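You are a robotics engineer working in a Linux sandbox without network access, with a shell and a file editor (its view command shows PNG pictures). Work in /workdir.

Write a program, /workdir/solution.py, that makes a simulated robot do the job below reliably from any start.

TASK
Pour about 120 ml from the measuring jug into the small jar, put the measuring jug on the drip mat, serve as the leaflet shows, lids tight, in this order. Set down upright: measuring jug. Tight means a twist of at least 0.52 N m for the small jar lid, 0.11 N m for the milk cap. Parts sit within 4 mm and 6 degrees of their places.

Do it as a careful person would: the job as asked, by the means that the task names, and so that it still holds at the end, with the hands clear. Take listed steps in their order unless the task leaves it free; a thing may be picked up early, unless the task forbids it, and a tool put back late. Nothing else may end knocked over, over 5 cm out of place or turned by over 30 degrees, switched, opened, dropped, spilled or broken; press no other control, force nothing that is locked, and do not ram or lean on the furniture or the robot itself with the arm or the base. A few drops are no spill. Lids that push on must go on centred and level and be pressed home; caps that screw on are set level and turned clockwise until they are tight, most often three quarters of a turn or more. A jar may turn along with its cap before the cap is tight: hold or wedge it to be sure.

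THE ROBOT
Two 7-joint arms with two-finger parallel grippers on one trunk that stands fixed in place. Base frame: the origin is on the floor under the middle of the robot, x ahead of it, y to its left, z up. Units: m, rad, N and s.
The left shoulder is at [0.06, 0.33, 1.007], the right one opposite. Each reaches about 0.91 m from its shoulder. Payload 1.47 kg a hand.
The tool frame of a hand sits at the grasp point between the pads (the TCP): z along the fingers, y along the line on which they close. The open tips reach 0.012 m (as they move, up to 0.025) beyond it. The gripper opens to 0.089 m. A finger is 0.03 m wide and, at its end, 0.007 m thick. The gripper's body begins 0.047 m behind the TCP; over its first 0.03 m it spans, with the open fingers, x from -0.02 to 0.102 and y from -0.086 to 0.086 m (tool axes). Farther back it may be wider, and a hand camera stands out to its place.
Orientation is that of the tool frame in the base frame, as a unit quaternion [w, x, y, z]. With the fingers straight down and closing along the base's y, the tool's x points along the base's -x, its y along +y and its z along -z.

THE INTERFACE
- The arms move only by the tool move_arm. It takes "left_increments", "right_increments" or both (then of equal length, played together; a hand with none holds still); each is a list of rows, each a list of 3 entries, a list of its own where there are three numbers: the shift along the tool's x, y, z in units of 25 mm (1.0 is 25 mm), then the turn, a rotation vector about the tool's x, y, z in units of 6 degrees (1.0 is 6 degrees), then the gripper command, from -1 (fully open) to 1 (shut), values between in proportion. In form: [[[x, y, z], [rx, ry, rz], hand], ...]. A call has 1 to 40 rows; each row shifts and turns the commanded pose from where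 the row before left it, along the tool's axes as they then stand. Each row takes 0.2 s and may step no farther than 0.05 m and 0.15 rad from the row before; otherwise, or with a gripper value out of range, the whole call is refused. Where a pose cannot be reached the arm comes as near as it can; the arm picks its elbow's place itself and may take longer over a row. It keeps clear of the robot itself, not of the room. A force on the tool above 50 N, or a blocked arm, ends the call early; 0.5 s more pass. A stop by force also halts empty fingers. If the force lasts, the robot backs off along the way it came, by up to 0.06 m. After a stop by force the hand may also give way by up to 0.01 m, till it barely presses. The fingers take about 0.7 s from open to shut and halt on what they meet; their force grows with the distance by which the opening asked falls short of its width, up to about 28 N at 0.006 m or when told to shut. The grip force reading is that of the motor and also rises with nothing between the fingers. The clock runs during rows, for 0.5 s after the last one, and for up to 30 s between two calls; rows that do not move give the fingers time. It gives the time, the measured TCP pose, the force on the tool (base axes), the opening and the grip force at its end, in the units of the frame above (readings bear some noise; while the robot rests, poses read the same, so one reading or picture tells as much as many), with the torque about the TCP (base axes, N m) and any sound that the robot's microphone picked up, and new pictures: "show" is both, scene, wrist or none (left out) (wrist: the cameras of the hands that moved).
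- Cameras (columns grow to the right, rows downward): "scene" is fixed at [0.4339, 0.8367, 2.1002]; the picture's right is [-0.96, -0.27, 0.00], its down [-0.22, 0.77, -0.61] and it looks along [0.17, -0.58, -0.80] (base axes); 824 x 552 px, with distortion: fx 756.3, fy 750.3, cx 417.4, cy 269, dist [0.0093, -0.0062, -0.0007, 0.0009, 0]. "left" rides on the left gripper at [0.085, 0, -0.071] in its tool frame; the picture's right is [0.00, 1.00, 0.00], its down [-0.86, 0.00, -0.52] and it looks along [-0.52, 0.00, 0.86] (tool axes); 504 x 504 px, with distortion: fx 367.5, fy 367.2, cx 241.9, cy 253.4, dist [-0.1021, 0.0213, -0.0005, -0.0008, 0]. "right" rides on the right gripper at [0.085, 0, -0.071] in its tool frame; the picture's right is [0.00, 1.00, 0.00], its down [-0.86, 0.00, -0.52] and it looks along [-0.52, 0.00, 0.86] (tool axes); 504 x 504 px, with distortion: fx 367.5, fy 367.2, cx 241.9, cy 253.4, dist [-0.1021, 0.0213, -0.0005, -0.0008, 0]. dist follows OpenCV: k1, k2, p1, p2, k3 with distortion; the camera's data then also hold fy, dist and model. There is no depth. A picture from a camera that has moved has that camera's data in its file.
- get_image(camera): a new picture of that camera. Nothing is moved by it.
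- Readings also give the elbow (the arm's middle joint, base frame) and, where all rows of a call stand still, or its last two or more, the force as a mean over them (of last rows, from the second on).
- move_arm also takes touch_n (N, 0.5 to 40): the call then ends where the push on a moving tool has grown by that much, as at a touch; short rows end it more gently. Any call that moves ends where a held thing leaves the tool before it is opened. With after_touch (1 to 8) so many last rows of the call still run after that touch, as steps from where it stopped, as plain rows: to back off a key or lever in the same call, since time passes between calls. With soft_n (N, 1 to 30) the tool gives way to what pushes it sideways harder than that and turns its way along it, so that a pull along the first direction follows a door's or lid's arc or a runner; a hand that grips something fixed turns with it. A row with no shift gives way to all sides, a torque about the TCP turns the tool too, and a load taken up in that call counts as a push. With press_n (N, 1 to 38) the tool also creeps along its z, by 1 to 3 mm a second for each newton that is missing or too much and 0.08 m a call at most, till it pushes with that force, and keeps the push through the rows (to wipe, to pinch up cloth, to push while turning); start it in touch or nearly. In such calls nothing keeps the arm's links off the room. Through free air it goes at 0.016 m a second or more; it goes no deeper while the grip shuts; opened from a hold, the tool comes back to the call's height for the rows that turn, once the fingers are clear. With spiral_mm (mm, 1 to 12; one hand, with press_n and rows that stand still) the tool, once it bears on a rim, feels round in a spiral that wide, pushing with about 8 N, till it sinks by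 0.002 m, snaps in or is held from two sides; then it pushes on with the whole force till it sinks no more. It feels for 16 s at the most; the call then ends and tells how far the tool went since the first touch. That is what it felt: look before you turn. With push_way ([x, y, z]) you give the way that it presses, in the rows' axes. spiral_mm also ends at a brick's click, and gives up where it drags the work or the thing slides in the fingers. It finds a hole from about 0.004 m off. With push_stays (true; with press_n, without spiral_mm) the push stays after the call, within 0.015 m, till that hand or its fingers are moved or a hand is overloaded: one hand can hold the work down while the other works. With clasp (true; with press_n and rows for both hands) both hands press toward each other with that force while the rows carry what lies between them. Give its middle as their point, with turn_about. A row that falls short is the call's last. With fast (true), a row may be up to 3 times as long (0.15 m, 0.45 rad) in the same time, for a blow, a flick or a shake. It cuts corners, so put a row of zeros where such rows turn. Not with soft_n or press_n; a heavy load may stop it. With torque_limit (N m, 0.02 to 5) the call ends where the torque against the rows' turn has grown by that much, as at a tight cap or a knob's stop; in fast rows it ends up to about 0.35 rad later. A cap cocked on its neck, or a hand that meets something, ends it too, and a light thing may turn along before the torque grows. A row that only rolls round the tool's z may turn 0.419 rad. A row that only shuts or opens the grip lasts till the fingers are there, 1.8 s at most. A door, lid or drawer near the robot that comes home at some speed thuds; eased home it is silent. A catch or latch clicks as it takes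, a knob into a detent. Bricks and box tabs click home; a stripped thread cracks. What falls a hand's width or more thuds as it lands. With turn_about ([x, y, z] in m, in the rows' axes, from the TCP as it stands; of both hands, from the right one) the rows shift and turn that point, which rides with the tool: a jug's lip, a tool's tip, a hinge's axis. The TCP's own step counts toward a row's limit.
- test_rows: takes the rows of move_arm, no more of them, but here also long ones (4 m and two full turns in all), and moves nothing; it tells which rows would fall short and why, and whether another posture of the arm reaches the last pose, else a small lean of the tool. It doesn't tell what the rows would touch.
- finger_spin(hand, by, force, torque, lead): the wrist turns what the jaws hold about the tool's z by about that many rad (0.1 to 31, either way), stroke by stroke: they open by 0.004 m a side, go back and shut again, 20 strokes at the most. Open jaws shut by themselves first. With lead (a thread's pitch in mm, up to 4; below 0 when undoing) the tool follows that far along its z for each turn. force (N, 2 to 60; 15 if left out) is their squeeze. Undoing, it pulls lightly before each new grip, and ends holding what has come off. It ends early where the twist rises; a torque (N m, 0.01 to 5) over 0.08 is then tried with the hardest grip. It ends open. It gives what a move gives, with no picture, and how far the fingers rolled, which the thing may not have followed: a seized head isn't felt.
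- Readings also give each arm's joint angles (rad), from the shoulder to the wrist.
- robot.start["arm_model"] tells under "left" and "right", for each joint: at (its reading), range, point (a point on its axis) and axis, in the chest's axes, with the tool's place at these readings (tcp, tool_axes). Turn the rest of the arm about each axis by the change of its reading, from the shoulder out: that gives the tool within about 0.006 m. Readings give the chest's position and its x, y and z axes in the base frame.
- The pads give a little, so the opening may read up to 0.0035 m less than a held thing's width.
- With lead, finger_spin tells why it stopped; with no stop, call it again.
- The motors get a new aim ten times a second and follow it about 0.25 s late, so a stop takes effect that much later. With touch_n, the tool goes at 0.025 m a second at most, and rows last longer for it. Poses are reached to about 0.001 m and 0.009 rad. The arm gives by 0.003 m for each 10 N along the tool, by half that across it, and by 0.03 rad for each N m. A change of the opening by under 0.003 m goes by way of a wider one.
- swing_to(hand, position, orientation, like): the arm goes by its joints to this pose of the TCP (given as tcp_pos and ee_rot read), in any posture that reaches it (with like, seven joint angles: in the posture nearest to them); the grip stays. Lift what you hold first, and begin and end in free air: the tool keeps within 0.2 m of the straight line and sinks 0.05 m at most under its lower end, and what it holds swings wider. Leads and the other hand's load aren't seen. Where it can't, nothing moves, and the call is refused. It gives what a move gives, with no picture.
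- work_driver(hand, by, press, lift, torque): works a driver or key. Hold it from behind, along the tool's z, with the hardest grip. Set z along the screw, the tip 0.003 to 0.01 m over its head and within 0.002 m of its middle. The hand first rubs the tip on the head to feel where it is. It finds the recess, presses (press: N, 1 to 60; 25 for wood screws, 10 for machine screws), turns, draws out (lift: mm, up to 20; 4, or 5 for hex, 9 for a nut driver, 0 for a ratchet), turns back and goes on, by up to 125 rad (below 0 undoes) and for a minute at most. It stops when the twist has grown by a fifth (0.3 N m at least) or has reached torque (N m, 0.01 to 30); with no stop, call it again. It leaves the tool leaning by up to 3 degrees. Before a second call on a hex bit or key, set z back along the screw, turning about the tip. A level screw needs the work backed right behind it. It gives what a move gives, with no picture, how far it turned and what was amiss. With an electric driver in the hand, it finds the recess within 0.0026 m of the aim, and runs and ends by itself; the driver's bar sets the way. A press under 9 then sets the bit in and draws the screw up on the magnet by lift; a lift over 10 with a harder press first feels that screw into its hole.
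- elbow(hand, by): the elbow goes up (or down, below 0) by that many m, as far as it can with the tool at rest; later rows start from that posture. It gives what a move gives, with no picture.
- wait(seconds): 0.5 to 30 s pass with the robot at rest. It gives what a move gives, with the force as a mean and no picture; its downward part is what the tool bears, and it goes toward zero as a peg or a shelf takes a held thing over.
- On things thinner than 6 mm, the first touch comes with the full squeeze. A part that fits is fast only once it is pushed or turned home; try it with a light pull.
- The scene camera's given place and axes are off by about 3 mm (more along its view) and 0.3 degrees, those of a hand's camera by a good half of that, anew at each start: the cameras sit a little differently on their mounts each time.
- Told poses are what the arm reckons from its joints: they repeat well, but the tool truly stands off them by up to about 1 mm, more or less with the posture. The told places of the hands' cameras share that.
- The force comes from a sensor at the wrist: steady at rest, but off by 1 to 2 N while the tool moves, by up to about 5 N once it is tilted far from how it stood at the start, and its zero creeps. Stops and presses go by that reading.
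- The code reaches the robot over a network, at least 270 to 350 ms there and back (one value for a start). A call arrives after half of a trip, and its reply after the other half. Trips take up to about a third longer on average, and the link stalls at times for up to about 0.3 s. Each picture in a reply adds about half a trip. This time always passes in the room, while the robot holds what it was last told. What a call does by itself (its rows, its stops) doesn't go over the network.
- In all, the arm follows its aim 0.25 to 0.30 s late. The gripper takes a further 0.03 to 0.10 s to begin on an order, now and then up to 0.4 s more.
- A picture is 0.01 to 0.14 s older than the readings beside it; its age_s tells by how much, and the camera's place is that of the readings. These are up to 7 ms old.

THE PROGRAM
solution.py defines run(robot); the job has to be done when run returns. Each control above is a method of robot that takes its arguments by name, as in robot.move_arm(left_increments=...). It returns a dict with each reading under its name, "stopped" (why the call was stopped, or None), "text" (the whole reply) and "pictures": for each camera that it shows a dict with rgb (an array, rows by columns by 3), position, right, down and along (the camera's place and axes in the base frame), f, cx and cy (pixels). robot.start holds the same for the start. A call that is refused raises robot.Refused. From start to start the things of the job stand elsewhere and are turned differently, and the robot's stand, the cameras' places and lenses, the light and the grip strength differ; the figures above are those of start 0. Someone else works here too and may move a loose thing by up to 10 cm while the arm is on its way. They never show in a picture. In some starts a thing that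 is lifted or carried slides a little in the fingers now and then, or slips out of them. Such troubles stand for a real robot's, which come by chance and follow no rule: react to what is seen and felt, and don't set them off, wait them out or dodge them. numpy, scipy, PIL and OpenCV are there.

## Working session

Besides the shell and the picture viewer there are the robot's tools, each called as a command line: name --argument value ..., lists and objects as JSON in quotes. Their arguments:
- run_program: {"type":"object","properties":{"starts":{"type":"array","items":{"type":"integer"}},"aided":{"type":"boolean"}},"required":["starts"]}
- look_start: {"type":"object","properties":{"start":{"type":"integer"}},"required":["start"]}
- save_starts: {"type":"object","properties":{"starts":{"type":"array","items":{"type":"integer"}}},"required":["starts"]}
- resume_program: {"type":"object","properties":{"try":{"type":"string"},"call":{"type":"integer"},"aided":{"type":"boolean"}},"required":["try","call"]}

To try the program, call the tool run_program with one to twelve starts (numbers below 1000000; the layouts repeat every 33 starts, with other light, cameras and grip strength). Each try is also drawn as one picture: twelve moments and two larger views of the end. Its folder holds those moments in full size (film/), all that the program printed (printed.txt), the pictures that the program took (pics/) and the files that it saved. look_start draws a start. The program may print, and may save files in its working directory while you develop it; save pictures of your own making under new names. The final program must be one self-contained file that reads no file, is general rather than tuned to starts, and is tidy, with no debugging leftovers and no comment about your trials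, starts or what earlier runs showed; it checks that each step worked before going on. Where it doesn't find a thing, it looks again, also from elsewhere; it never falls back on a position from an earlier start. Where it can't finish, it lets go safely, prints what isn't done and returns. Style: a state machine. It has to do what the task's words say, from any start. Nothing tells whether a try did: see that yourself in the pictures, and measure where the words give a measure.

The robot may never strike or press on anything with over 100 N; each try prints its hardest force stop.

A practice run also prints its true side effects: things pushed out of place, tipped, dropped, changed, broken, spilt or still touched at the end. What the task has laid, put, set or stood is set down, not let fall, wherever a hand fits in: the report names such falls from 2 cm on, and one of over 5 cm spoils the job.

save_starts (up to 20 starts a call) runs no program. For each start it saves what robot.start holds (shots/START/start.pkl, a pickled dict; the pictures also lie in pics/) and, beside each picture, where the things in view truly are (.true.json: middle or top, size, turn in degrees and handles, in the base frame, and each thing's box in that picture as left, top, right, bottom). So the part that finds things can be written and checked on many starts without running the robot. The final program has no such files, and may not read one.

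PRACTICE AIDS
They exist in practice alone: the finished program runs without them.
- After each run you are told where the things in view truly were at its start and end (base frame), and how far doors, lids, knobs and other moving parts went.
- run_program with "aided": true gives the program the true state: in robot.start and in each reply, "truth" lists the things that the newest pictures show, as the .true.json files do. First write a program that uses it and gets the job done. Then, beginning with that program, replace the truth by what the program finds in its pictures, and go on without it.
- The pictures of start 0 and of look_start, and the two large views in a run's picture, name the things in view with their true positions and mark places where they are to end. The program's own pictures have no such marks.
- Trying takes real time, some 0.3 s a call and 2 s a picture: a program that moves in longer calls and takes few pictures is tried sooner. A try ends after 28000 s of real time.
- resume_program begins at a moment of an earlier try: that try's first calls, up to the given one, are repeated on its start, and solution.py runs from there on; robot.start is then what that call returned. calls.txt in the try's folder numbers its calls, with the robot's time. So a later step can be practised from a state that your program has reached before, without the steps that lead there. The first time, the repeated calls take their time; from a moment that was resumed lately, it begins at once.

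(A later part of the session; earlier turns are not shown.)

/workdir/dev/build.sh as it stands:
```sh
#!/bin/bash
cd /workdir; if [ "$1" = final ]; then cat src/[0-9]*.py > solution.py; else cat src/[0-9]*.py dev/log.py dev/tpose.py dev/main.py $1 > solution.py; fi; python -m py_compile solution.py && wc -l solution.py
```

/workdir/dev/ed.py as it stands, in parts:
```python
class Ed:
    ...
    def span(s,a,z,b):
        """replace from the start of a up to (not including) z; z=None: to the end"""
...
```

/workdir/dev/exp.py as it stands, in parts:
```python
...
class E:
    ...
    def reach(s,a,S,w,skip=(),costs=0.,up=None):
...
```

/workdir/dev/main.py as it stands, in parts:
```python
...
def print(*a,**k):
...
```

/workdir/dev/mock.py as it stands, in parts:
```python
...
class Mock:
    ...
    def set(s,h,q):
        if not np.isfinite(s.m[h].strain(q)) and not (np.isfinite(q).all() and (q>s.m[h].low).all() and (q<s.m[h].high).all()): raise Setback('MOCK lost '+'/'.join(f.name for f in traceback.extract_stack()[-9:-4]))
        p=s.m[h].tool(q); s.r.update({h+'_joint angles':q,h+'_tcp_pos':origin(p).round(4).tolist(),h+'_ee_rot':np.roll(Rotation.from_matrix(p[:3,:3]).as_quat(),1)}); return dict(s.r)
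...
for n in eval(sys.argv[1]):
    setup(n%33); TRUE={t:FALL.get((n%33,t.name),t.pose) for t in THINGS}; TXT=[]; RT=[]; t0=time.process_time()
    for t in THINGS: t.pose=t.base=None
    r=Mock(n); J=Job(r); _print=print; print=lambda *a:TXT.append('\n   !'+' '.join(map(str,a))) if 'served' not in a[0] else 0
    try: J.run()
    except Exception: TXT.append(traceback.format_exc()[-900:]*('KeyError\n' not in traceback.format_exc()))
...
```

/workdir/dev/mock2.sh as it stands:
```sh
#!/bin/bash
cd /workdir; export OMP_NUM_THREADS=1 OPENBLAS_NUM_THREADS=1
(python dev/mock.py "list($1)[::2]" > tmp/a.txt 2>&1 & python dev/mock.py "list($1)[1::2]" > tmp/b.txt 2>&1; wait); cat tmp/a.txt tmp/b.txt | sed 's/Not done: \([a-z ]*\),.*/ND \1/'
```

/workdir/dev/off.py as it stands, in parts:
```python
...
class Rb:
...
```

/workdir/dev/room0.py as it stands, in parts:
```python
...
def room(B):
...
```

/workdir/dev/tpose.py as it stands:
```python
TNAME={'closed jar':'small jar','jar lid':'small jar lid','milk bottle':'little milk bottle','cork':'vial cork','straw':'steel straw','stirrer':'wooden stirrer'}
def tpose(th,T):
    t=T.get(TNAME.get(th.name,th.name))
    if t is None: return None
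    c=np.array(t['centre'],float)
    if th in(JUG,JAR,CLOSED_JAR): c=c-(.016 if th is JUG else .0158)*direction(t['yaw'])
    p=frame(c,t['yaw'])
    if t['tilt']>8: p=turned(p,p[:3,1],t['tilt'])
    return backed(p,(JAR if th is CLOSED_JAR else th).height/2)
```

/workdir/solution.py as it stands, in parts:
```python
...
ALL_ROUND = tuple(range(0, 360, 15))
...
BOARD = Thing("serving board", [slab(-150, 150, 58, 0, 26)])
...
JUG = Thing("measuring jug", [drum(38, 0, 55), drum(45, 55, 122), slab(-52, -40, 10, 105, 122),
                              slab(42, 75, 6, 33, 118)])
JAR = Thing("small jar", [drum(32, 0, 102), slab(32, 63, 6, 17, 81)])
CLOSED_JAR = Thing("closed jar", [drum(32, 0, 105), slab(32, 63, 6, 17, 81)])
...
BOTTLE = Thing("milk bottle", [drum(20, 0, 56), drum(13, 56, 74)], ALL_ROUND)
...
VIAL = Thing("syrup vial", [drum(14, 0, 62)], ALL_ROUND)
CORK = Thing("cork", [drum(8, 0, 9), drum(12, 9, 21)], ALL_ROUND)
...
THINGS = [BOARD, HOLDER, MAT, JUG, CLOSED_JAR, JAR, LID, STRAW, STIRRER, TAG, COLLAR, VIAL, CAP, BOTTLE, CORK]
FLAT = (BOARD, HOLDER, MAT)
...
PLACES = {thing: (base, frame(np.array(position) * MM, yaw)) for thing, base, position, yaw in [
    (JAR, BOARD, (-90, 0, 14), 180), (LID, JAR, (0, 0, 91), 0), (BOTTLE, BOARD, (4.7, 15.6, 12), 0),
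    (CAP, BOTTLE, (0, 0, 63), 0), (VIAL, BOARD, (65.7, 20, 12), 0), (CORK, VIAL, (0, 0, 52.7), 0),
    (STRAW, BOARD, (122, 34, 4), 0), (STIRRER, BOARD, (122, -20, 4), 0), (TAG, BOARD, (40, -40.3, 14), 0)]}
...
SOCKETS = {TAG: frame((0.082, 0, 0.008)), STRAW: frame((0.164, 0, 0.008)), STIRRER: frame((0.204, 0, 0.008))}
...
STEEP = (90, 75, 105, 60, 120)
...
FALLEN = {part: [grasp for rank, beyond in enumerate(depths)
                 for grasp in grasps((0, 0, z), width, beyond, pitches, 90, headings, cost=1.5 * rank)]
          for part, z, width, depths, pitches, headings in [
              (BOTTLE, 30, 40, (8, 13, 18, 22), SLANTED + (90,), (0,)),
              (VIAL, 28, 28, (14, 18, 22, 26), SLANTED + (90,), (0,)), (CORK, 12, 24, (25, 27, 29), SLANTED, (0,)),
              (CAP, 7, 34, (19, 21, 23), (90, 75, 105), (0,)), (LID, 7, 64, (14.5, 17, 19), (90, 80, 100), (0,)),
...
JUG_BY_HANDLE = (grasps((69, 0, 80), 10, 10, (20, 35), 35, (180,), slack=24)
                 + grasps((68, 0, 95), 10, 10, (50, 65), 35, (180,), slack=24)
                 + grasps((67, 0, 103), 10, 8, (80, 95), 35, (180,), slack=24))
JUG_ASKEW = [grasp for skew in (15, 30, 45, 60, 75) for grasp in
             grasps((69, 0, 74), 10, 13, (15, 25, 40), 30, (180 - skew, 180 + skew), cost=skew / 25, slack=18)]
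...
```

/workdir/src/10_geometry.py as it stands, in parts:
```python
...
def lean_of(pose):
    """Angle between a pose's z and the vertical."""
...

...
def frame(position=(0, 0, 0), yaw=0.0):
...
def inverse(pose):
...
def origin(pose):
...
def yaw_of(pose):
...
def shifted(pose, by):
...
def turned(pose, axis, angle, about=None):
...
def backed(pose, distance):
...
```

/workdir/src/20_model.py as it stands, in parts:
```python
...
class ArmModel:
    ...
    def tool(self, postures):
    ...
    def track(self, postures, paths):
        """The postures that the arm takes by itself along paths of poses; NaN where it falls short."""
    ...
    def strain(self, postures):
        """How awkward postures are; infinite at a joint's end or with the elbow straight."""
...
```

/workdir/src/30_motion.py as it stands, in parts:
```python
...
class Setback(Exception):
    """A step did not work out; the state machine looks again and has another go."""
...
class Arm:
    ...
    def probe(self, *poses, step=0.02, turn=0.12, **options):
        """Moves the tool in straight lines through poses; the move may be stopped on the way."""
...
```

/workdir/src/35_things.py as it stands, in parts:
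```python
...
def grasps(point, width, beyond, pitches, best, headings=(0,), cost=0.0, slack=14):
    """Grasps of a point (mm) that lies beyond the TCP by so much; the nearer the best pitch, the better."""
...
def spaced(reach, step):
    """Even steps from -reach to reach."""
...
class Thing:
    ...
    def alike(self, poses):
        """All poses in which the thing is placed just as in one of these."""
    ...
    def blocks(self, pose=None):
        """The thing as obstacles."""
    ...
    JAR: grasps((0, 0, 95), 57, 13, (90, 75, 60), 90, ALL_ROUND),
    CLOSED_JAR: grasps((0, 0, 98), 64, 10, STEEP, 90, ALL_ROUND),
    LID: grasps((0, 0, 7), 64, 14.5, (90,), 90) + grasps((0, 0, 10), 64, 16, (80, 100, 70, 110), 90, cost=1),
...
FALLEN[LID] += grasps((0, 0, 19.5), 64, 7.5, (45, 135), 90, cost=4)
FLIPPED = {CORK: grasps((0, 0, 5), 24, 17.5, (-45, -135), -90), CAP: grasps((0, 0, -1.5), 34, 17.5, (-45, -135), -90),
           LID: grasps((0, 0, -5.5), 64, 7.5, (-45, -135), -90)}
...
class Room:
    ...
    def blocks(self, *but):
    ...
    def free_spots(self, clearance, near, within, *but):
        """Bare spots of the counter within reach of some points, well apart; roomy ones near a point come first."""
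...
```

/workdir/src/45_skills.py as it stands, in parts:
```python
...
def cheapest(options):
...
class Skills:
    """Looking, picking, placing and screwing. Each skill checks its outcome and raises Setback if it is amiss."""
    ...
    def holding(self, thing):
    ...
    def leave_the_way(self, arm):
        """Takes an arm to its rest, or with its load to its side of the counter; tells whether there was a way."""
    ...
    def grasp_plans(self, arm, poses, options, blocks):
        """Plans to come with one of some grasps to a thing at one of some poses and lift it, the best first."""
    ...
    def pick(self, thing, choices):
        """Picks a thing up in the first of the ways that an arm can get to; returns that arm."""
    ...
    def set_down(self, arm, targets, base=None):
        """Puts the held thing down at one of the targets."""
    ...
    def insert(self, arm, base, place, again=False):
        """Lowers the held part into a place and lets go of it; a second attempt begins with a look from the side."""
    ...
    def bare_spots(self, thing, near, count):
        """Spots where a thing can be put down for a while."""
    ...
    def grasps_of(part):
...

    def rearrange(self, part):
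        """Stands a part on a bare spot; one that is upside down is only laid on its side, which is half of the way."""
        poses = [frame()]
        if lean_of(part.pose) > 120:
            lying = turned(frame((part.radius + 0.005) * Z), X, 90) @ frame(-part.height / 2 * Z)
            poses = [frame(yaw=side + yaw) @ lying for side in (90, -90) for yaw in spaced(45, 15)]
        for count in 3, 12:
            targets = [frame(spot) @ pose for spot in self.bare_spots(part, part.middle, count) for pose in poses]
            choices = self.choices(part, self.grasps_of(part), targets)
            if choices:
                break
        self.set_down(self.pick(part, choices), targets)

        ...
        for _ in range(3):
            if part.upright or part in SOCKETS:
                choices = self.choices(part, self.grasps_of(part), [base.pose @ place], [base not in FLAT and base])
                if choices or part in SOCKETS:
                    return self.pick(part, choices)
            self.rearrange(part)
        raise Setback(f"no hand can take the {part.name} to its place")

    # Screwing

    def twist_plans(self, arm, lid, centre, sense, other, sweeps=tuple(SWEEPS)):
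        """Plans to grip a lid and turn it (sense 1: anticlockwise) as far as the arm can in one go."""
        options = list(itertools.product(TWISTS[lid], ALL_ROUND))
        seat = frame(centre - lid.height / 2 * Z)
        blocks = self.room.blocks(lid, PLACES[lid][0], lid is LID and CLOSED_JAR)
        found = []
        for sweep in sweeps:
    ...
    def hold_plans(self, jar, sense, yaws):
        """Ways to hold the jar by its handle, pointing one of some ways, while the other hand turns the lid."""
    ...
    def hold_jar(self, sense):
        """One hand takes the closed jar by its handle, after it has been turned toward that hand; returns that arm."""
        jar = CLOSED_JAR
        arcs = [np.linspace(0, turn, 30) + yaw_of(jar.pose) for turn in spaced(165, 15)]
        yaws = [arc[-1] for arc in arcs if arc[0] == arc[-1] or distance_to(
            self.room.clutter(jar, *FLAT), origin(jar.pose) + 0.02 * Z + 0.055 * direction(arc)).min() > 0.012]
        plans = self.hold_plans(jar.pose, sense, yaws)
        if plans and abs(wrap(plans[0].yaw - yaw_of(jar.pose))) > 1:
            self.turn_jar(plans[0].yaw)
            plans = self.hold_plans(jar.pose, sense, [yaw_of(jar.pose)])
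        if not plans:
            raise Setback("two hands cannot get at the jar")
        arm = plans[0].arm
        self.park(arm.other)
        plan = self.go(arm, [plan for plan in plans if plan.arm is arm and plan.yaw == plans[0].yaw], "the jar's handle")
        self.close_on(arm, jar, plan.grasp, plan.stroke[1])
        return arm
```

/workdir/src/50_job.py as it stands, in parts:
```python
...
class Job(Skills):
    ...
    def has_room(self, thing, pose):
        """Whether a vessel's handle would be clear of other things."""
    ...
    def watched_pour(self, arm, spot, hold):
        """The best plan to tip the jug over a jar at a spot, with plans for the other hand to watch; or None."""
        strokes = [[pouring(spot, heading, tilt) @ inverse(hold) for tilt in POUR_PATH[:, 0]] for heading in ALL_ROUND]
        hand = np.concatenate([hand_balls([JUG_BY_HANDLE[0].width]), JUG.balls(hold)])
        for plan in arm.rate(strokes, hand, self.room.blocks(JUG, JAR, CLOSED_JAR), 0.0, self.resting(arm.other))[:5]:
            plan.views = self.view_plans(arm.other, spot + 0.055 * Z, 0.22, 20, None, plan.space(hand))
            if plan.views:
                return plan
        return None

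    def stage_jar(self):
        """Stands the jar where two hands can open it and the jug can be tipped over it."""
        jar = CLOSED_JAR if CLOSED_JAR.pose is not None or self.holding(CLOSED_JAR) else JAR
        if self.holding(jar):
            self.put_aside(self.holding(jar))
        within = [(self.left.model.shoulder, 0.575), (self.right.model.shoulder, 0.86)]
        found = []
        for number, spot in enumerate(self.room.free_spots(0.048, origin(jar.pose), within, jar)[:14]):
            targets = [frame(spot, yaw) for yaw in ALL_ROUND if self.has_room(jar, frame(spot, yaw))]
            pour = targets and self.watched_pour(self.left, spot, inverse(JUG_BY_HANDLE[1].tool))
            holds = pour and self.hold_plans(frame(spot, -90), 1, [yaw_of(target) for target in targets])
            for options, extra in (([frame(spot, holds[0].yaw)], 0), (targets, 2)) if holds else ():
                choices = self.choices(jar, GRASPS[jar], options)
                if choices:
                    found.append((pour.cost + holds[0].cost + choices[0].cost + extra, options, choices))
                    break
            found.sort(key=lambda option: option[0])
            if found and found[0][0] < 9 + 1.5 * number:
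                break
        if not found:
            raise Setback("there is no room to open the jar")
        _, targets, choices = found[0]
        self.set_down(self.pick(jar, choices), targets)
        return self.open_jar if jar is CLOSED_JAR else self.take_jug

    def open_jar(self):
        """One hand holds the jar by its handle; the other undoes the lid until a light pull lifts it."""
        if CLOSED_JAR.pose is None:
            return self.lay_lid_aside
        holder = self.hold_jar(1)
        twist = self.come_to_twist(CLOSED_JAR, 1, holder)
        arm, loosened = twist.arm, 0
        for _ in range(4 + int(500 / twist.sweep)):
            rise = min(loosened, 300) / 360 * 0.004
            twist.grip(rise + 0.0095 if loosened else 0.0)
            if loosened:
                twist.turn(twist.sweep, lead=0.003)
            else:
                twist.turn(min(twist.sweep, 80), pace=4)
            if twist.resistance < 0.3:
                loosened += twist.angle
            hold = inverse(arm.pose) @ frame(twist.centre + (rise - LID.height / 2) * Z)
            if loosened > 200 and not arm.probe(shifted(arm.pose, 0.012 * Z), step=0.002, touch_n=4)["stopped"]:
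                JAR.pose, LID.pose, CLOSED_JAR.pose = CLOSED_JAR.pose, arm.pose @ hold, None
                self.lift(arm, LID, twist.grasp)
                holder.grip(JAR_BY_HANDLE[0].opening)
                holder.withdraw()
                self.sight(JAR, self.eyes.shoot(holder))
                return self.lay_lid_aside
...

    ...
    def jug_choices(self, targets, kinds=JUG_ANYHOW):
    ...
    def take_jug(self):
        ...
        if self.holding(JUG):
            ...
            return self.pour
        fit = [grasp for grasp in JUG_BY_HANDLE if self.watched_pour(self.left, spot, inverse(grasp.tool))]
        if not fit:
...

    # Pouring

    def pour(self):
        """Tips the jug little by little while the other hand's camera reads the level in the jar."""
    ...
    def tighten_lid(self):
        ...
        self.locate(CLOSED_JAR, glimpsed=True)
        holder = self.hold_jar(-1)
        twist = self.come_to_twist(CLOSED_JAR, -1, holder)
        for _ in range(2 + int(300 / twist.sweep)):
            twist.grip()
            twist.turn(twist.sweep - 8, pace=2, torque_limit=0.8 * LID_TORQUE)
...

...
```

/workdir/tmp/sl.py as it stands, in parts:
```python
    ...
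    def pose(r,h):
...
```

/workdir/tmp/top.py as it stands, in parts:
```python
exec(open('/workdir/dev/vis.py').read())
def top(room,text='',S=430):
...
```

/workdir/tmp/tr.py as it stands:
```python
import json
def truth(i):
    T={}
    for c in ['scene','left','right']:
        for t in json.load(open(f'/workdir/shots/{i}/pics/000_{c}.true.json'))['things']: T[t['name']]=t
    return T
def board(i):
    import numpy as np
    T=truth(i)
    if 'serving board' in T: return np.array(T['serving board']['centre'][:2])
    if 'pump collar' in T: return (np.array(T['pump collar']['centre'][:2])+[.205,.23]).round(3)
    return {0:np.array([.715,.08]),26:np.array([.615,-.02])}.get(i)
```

View /workdir/tmp/m.png

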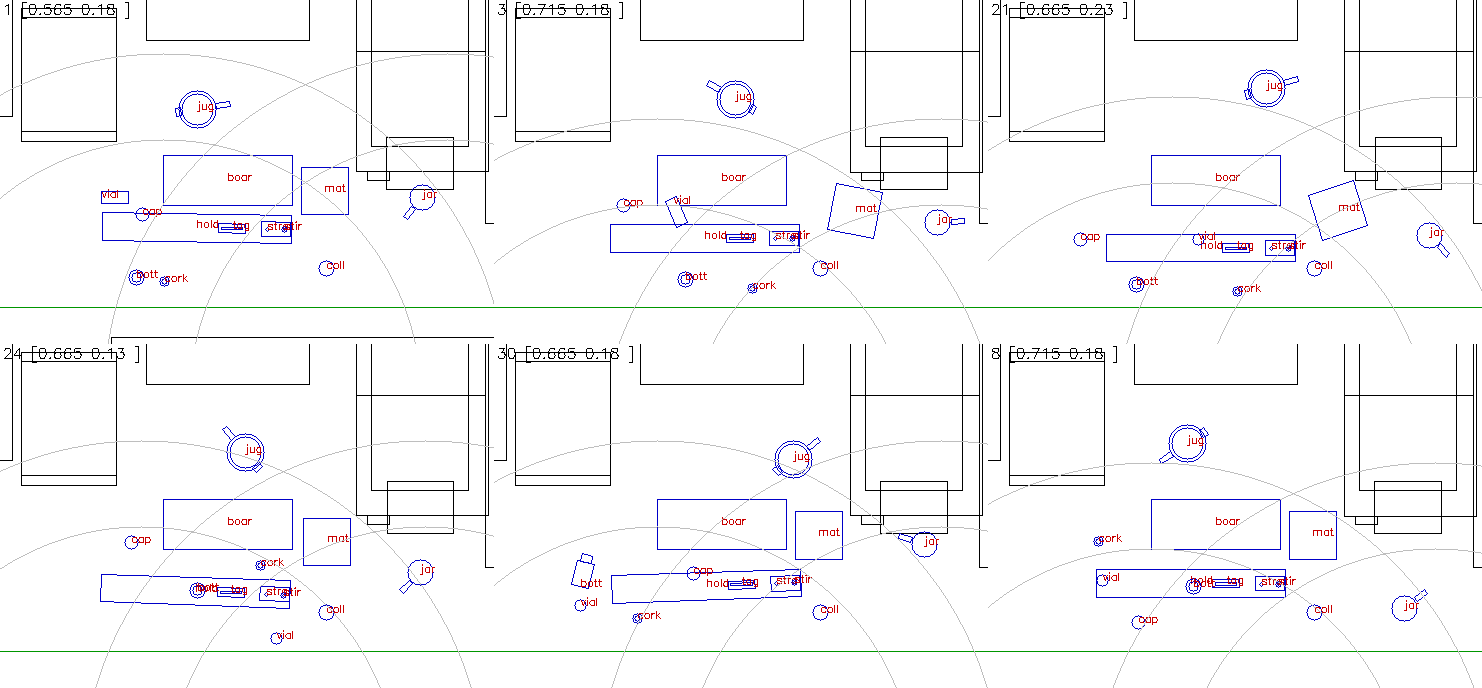

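```bash
cd /workdir && cat > tmp/e4.py <<'EOF'
import sys; sys.path.insert(0,'/workdir/dev'); from ed import Ed
e=Ed(35)
e('''    CLOSED_JAR: grasps((0, 0, 98), 64, 10, STEEP, 90, ALL_ROUND),''','''    CLOSED_JAR: grasps((0, 0, 98), 64, 10, STEEP, 90, ALL_ROUND) + grasps((0, 0, 101), 64, 8, (45, 30), 90, ALL_ROUND),''')
e=Ed(45)
e('''        """One hand takes the closed jar by its handle, after it has been turned toward that hand; returns that arm."""''','''        """Turns the closed jar's handle toward a hand, which takes it; returns that arm, or None if out of reach."""''')
e('''        plans = self.hold_plans(jar.pose, sense, yaws)
        if plans and abs''','''        plans = self.hold_plans(jar.pose, sense, yaws)
        print("HOLDCOST", plans and round(plans[0].cost, 1))
        if plans and abs''')
e('''            raise Setback("two hands cannot get at the jar")''','''            return None''')
e=Ed(50)
e.span('''    def stage_jar(self):''','''        if self.holding(jar):''','''    def stage_jar(self):
        """Stands the jar where two hands can turn its lid and, while it is empty, the jug can be tipped over it."""
        jar = CLOSED_JAR if CLOSED_JAR.pose is not None or self.holding(CLOSED_JAR) else JAR
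        filled = "jug on the mat" not in self.undone
''')
e('''            pour = targets and self.watched_pour(self.left, spot, inverse(JUG_BY_HANDLE[1].tool))
            holds = pour and self.hold_plans(frame(spot, -90), 1, [yaw_of(target) for target in targets])
''','''            pour = targets and (filled or self.watched_pour(self.left, spot, inverse(JUG_BY_HANDLE[1].tool)))
            holds = pour and self.hold_plans(frame(spot, -90), -1 if filled else 1, list(map(yaw_of, targets)))
''')
e('''found.append((pour.cost + holds[0].cost + choices[0].cost + extra, options, choices))''','''found.append((holds[0].cost + choices[0].cost + extra + (0 if filled else pour.cost), options, choices))''')
e('''"there is no room to open the jar"''','''"there is no room to work on the jar"''')
e('''        return self.open_jar if jar is CLOSED_JAR else self.take_jug''','''        return self.take_jug if jar is JAR else self.tighten_lid if filled else self.open_jar''')
e('''        holder = self.hold_jar(1)
''','''        holder = self.hold_jar(1)
        if not holder:
            return self.stage_jar
''')
e('''        holder = self.hold_jar(-1)
''','''        holder = self.hold_jar(-1)
        if not holder:
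            return self.stage_jar
''')
e.span('''        fit = [grasp for grasp in JUG_BY_HANDLE if''','''    # Pouring''','''        return self.stage_jug

    def stage_jug(self):
        """Stands the jug where a hand that can pour gets at its handle."""
        spots = self.room.free_spots(0.055, origin(JUG.pose), [(self.left.model.shoulder, 0.85)], JUG)[:25]
        poses = [frame(spot, yaw) for spot in spots for yaw in ALL_ROUND if self.has_room(JUG, frame(spot, yaw))]
        for options, arm in itertools.product((JUG_BY_HANDLE, JUG_ASKEW[1::3]), self.arms):
            fit = [grasp for grasp in options if self.watched_pour(arm, origin(JAR.pose), inverse(grasp.tool))]
            targets = [plan.pose for plan in self.grasp_plans(arm, poses, fit, self.room.blocks(JUG)) if plan.cost < 4]
            choices = self.jug_choices(targets)
            if choices:
                self.set_down(self.pick(JUG, choices), targets)
                return self.take_jug
        return self.stage_jar

''')
e('''        """Stands the jug where a hand that can pour gets at its handle."""
''','''        """Stands the jug where a hand that can pour gets at its handle."""
        if self.holding(JUG):
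            return self.take_jug
''')
EOF
python tmp/e4.py; dev/mock2.sh "[1,3,30,0,8,14,28,5]"
```

```text
1 572s cpu28 rt5/52 big2 fail1 jar:r30/3 
   !HOLDCOST 4.9 [r70h] jug:r40/5 jar:l90/2 lid:l100/4 [l-200] 
   !HOLDCOST 6.3 [l200] [l-70h] [l-200] bottle:l75/1 cap:l80/3 [l-120] 
   !seat_vial: no hand can get at the syrup vial 
   !ND syrup vial
30 441s cpu28 rt3/45 big0 fail0 jar:r30/4 
   !HOLDCOST 4.9 [l70h] jug:l25/4 jug:r40/3 jar:l90/2 lid:l100/4 [l-200] 
   !HOLDCOST 7.5 [l200] [l-70h] [l-200] 
   !seat_bottle: no hand can get at the milk bottle 
   !ND milk bottle
8 818s cpu25 rt4/58 big0 fail0 jar:r90/2 
   !HOLDCOST 6.0 [l70h] jug:l40/4 jar:l75/2 lid:l80/4 [l-120@10] 
   !HOLDCOST 11.1 [l120@20] [l-70@10h] [l-120@20] bottle:l75/2 cap:l80/4 [l-30@10] vial:l75/2 cork:l75/2 straw:l60/2 stirrer:l75/1 tag:l90/3
28 895s cpu29 rt4/68 big0 fail0 jar:r90/1 
   !HOLDCOST 5.8 [l70h] jug:r25/5 jug:l50/3 jar:l75/3 lid:l80/4 [l-120@20] 
   !HOLDCOST 9.6 [l120@20] [l-70@10h] [l-120@20] bottle:l-0/10 bottle:l75/2 cap:l80/4 [l-30@30] vial:l60/2 cork:l75/3 straw:l60/2 stirrer:l60/1 tag:l90/3
3 904s cpu35 rt4/69 big0 fail0 jar:r75/2 
   !HOLDCOST 5.6 [l70h] jug:l25/4 jug:l50/2 jar:l75/3 lid:l80/4 [l-120@10] 
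   !HOLDCOST [] jar:l105/2 
   !HOLDCOST 5.0 [l200] [l-70h] jar:l75/2 bottle:l75/2 cap:l80/4 [l-30@10] vial:l75/8 vial:l60/2 cork:l75/2 straw:l60/2 stirrer:l75/1 tag:l90/3
0 896s cpu34 rt4/69 big0 fail0 jar:r90/2 
   !HOLDCOST 4.3 [r70h] jug:l40/4 jar:l75/2 lid:l80/4 [l-120@20] 
   !HOLDCOST 11.1 [l120@20] jar:l75/1 
   !HOLDCOST 5.0 [r200] [r-70h] jar:l105/2 bottle:l120/2 cap:l110/5 [r-30@30] vial:r60/2 cork:l60/4 straw:r60/2 stirrer:r60/1 tag:l75/6
14 854s cpu25 rt4/64 big0 fail0 jar:r90/2 
   !HOLDCOST 5.6 [l70h] jug:l25/6 jar:l75/3 lid:l80/4 [l-120@10] 
   !HOLDCOST 10.0 [l120@20] [l-70@10h] [l-120@20] bottle:l75/2 cap:l80/4 [l-30@10] vial:l60/8 vial:l75/2 cork:l75/2 straw:l60/2 stirrer:l75/1 tag:l90/3
5 722s cpu29 rt4/64 big0 fail0 jar:r90/1 
   !HOLDCOST 6.0 [l70h] jug:l40/4 jar:l90/2 lid:l100/4 [l-200] 
   !HOLDCOST 6.8 [l200] [l-70h] [l-200] bottle:l75/1 cap:l80/3 [l-120] vial:l75/2 cork:l45/11 cork:l45/7 cork:l90/2 straw:l75/1 stirrer:l75/1 tag:l90/3
```

```bash
cd /workdir && ls dev/*.pkl; cat > tmp/e5.py <<'EOF'
import sys; sys.path.insert(0,'/workdir/dev'); from ed import Ed
e=Ed(45)
e('''        print("HOLDCOST", plans and round(plans[0].cost, 1))
        if plans and abs''','''        if not plans or plans[0].cost > 9 and jar.base is BOARD:
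            return None
        if abs''')
e.span('''    def rearrange(self, part):''','''    # Screwing''','''    def rearrange(self, part, patience):
        """Stands a part on a bare spot. If that is too awkward, it is laid down so that it is easy to stand up."""
        options = []
        for count in 3, 12:
            spots = self.bare_spots(part, part.middle, count)
            if lean_of(part.pose) < 120:
                targets = [frame(spot) for spot in spots]
                options.append((self.choices(part, self.grasps_of(part), targets), targets, 0))
            if lean_of(part.pose) > 45:
                lying = turned(frame((part.radius + 0.005) * Z), X, 90) @ frame(-part.height / 2 * Z)
                poses = part.alike([frame(spot, yaw) @ lying for spot in spots for yaw in ALL_ROUND[::2]])
                plans = cheapest(plan for arm in self.arms
                                 for plan in self.grasp_plans(arm, poses, FALLEN[part], self.room.blocks(part)))
                targets = [plan.pose for plan in plans if plan.cost < plans[0].cost + 1.5]
                options.append((self.choices(part, self.grasps_of(part) + ACROSS.get(part, []), targets), targets, 1))
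            ways = [(choices[0].cost + detour / patience, choices, targets)
                    for choices, targets, detour in options if choices]
            if ways:
                _, choices, targets = min(ways, key=lambda way: way[0])
                self.set_down(self.pick(part, choices), targets)
                return
        raise Setback(f"no hand can get at the {part.name}")

    def fetch(self, part):
        """Picks a part up so that it can go to its place, after rearranging it if need be; returns the arm."""
        base, place = PLACES[part]
        for patience in 0.3, 0.05, 0.01, 0.01:
            if part.upright or part in SOCKETS:
                choices = self.choices(part, self.grasps_of(part), [base.pose @ place], [base not in FLAT and base])
                if choices or part in SOCKETS:
                    return self.pick(part, choices)
            self.rearrange(part, patience)
        raise Setback(f"no hand can take the {part.name} to its place")

''')
e('detour / patience','detour')
e('targets), targets, 1))','targets), targets, toll))')
e('def rearrange(self, part, patience):','def rearrange(self, part, toll):')
e('''If that is too awkward, it is laid down so that it is easy to stand up.''','''Where that saves more than toll, it is only laid the right way for that.''')
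e('for patience in 0.3, 0.05, 0.01, 0.01:','for toll in 3, 20, 20, 20:')
e('self.rearrange(part, patience)','self.rearrange(part, toll)')
e=Ed(35)
e('''FLIPPED = {''','''ACROSS = {part: [grasp for rank, beyond in enumerate(depths) for best in (0, 180)
                 for grasp in grasps((0, 0, z), width, beyond, best + spaced(30, 15), best, cost=1.5 * rank)]
          for part, z, width, depths in [(BOTTLE, 28, 40, (8, 14)), (VIAL, 26, 28, (15, 20)), (CORK, 14, 24, (18, 23))]}
FLIPPED = {''')
e=Ed('dev/mock.py')
e("TXT=[]; RT=[]; t0=time.process_time()\n","""TXT=[]; RT=[]; t0=time.process_time()
    for t in THINGS:
        if n>32 and TRUE[t] is not None and 80<lean_of(TRUE[t])<100: TRUE[t]=turned(TRUE[t],Z,n//33*90,t.middle)
""")
EOF
python tmp/e5.py; dev/mock2.sh "[1,30,28,5,34,63,6,39,27,60,18,51]" | sed 's/jar:.*\[[lr]-[0-9@]*h\]//'
```

```text
dev/fallen.pkl
1 756s cpu34 rt5/69 big2 fail1  [l-200] bottle:l75/1 cap:l80/3 [l-120] vial:l90/5 vial:l120/8 vial:l75/1 cork:l90/1 straw:l75/1 stirrer:l75/1 tag:l90/3
28 926s cpu38 rt4/72 big0 fail0  jar:l75/2 bottle:l90/4 bottle:l30/7 bottle:l75/2 cap:l80/4 [l-30@30] vial:l60/2 cork:l75/3 straw:l60/2 stirrer:l60/1 tag:l90/3
34 759s cpu37 rt5/69 big2 fail1  [l-200] bottle:l75/1 cap:l80/3 [l-120] vial:l90/4 vial:l120/8 vial:l75/1 cork:l90/1 straw:l75/1 stirrer:l75/1 tag:l90/3
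6 792s cpu46 rt5/75 big1 fail0  [l-200] bottle:l120/6 bottle:l75/1 cap:l65/7 cap:l80/4 [l-120] vial:l90/4 vial:l60/8 vial:l75/2 cork:l75/2 straw:l75/2 stirrer:l75/1 tag:l90/3
27 134s cpu12 rt5/37 big8 fail8 jar:r90/1 [l70h] 
   !open_jar: MOCK lost run/open_jar/withdraw/move/probe 
   !lay_lid_aside: the right arm found no way back 
   !standing down: the right arm found no way back 
   !ND pouring
18 742s cpu40 rt4/67 big0 fail0  [l-200] bottle:l120/6 bottle:r75/1 cap:r80/4 [l-120] vial:l75/2 cork:l75/2 straw:r75/1 stirrer:r75/1 tag:r90/3
30 768s cpu36 rt4/68 big0 fail0  [l-200] bottle:l90/4 bottle:l120/8 bottle:l90/1 cap:l100/3 [l-120] vial:l75/2 cork:l75/2 straw:l75/2 stirrer:l75/1 tag:l90/3
5 719s cpu36 rt3/64 big0 fail0  [l-200] bottle:l75/1 cap:l80/3 [l-120] vial:l75/2 cork:l45/11 cork:l45/7 cork:l90/2 straw:l75/1 stirrer:l75/1 tag:l90/3
63 745s cpu34 rt3/66 big0 fail0  [l-200] bottle:l120/6 bottle:l90/1 cap:l100/3 [l-120] vial:l75/2 cork:l75/2 straw:l75/2 stirrer:l75/1 tag:l90/3
39 829s cpu48 rt5/79 big1 fail0  [l-200] bottle:l90/4 bottle:l135/8 bottle:l75/1 cap:l65/7 cap:l80/4 [l-120] vial:r75/4 vial:l120/7 vial:l75/1 cork:l75/2 straw:l75/2 stirrer:l75/1 tag:l90/3
60 135s cpu11 rt4/37 big8 fail8 jar:r90/1 [l70h] 
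   !open_jar: MOCK lost run/open_jar/withdraw/move/probe 
   !lay_lid_aside: the right arm found no way back 
   !standing down: the right arm found no way back 
   !ND pouring
51 745s cpu38 rt4/67 big0 fail0  [l-200] bottle:r60/6 bottle:r75/1 cap:r80/4 [l-120] vial:l75/2 cork:l75/2 straw:r75/1 stirrer:r75/1 tag:r90/3
```

```bash
cd /workdir && sed -i 's/for toll in 3, 20, 20, 20:/for toll in 5, 20, 20, 20:/' src/45_skills.py; sed -n '/def strain/,$p' src/20_model.py; sed -i "s|raise Setback('MOCK lost '+|raise Setback(f'MOCK lost {np.array(s.r[h+\"_joint angles\"]).round(2)} '+|" dev/mock.py; python dev/mock.py "[27]" v | cut -c1-330
```

```text
    def strain(self, postures):
        """How awkward postures are; infinite at a joint's end or with the elbow straight."""
        room = np.minimum(postures - self.low, self.high - postures)
        bend = postures[..., 3] - ELBOW_STRAIGHT
        cost = (np.exp(-room / 0.15).sum(-1) + 3 * np.exp(-bend / 0.2)
                + np.maximum(abs(postures[..., 0] - 0.3) - 1.2, 0) + np.maximum(abs(postures[..., 2]) - 1.3, 0)
                + 0.3 * np.maximum(abs(postures[..., 4]) - 1.6, 0) + 0.5 * np.maximum(0.3 - postures[..., 5], 0))
        return np.where((room.min(-1) > 0.08) & (bend > 0.17), cost, np.inf)

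27 119s cpu9 rt1/20 big1 fail1 jar:r90/1 [l70h] 
   !open_jar: MOCK lost [ 0.98 -0.85 -0.38  2.96  1.95  0.17  0.8 ] run/open_jar/withdraw/move/probe 
   !FAIL right [ 0.985 -0.853 -0.375  2.961  1.946  0.166  0.799] [-0.899 -0.393 -0.148  1.678 -0.059  1.852 -0.18 ] [ 0.343 -0.105  0.968] [ 0.2  -0.62  1.22] -119.99999999484373 -50.00000000000001 None 
   ! exits 1 room [12.] arm [53.] 
   ! exits 12 room [57. 57. 57. 57. 57. 57. 57. 57. 57. 57. 57. 57.] arm [204. 205. 206. 205. 206. 204. 204. 204. 204. 205. 208. 215.] 
   ! stops False [(('ok', 4), 15), (('ok', 3), 12), ('arm b22 s0 [ 0.4 -0.1  1. ]', 6), ('room b26 s0 [ 0.3 -0.1  1. ]', 4), ('arm b22 s1 [ 0.4 -0.1  1.2]', 4), ('room b26 s0 [ 0.4 -0.1  1. ]', 3), ('arm b22 s0 [ 0.4 -0.1  1.1]', 3), ('arm b10 s1 [ 0.4 -0.1  1.2]', 3)] 79 
```

```bash
cd /workdir && sed -n '/    def track/,/def strain/p' src/20_model.py; python - <<'EOF'
exec(open('/workdir/dev/off.py').read())
S=Skills(Rb(27)); m=S.right.model; print(m.low,m.high)
q=np.array([0.985,-0.853,-0.375,2.961,1.946,0.166,0.799]); t=m.tool(q); print(t)
print(m.track(q[None],np.array([[backed(t,.01*k) for k in range(1,7)]]))[0], m.strain(q))
EOF
```

```text
    def track(self, postures, paths):
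        """The postures that the arm takes by itself along paths of poses; NaN where it falls short."""
        trail = []
        for k in range(paths.shape[1]):
            before = postures
            for _ in range(3):
                frames = self.frames(postures)
                tool = frames[:, TOOL]
                axes = np.where((np.arange(7) % 2)[:, None], frames[:, :7, :3, 1], -self.side * frames[:, :7, :3, 2])
                rates = np.concatenate([np.cross(axes, origin(tool)[:, None] - origin(frames[:, :7])), axes], 2)
                twist = (tool[:, :3, :3] @ turn_between(tool, paths[:, k])[..., None])[..., 0]
                miss = np.concatenate([origin(paths[:, k]) - origin(tool), twist], 1)
                gram = np.swapaxes(rates, 1, 2) @ rates + 1e-6 * np.eye(6)
                postures = postures + np.clip((rates @ np.linalg.solve(gram, miss[..., None]))[..., 0], -0.5, 0.5)
            lost = (norm(miss) > 0.002) | (abs(postures - before).max(1) > 0.45)
            trail.append(np.where(lost[:, None], np.nan, postures))
        return np.stack(trail, 1)

    def strain(self, postures):
[-3.054 -2.025 -3.054 -0.052 -3.054 -1.658 -3.054] [3.054 2.059 3.054 3.159 3.054 3.107 3.054]
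[[-0.21  -0.866  0.453  0.343]
 [-0.367  0.499  0.785 -0.105]
 [-0.906 -0.001 -0.423  0.968]
 [ 0.     0.     0.     1.   ]]
[[ 1.036 -0.947 -0.413  2.996  1.829  0.088  0.898]
 [   nan    nan    nan    nan    nan    nan    nan]
 [   nan    nan    nan    nan    nan    nan    nan]
 [ 0.67  -1.167 -0.203  3.172  1.277  0.336  1.499]
 [ 0.563 -1.25  -0.181  3.203  1.166  0.436  1.598]
 [ 0.462 -1.33  -0.173  3.224  1.078  0.541  1.669]] 0.43888461707421206
```

```bash
cd /workdir && cat > tmp/e6.py <<'EOF'
import sys; sys.path.insert(0,'/workdir/dev'); from ed import Ed
e=Ed(20)
e('''+ 3 * np.exp(-bend / 0.2)
''','''+ 3 * np.exp(-bend / 0.2) + 3 * np.maximum(bend - 2.2, 0)
''')
e=Ed(45)
e('''        """Gets an arm out of the way; if the other one hems it in, that one goes first."""
        if not (self.leave_the_way(arm) or self.leave_the_way(arm.other) and self.leave_the_way(arm)):
            raise Setback(f"the {arm.name} arm found no way back")
''','''        """Gets an arm out of the way. If it is hemmed in, the other one goes first, or it feels its way back."""
        for _ in range(3):
            if self.leave_the_way(arm) or self.leave_the_way(arm.other) and self.leave_the_way(arm):
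                return
            arm.probe(shifted(arm.pose, 0.025 * (Z if arm.held else -arm.pose[:3, 2])), step=0.005, touch_n=5)
        raise Setback(f"the {arm.name} arm found no way back")
''')
EOF
python tmp/e6.py; dev/mock2.sh "[27,11,0,2,3,4,7,9,10,12,13,15,16,17,19,20,22,23,24,25,26,29,31,32]" | grep -B1 "!" | cut -c1-250; dev/build.sh
```

```text
3 962s cpu50 rt14/89 big7 fail7 jar:r75/2 [l70h] jug:l25/4 jug:l50/2 jar:l75/3 lid:l80/4 [l-120@10] jar:l105/2 [l-200] 
   !tighten_lid: the left arm found no way to the jar lid [l200] [l-70@30h] jar:l105/2 bottle:l105/2 cap:l100/4 [l-30@10] vial:l75/8 vial:l60/2 cork:l75/2 straw:l60/2 stirrer:l75/1 tag:l90/3
--
11 817s cpu53 rt11/87 big4 fail3 
   !survey: MOCK lost [-0.46 -0.15  1.34  1.85  0.01  1.15 -2.52] travel/travel/glide/move/probe jar:r90/2 [l70h] jug:l35/3 jar:l90/1 lid:l80/4 [l-200] [l200] 
   !tighten_lid: the left arm found no way to the jar lid [l200] [l-70h] [l-200] bottle:l75/1 cap:l100/3 [l-120] vial:r45/8 vial:l90/1 cork:l90/1 straw:l75/1 stirrer:l75/1 tag:r90/3
--
20 737s cpu45 rt8/67 big7 fail1 jar:r90/2 [l70h] jug:l25/6 jug:l35/3 
   !pour: the left arm found no way to the jar jar:l90/2 lid:l80/4 [l-200] [l200] [l-70h] [l-200] bottle:l75/1 cap:l100/4 [l-120] vial:l90/1 cork:l90/1 straw:l75/1 stirrer:l75/1 tag:r90/3
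2654 solution.py
```

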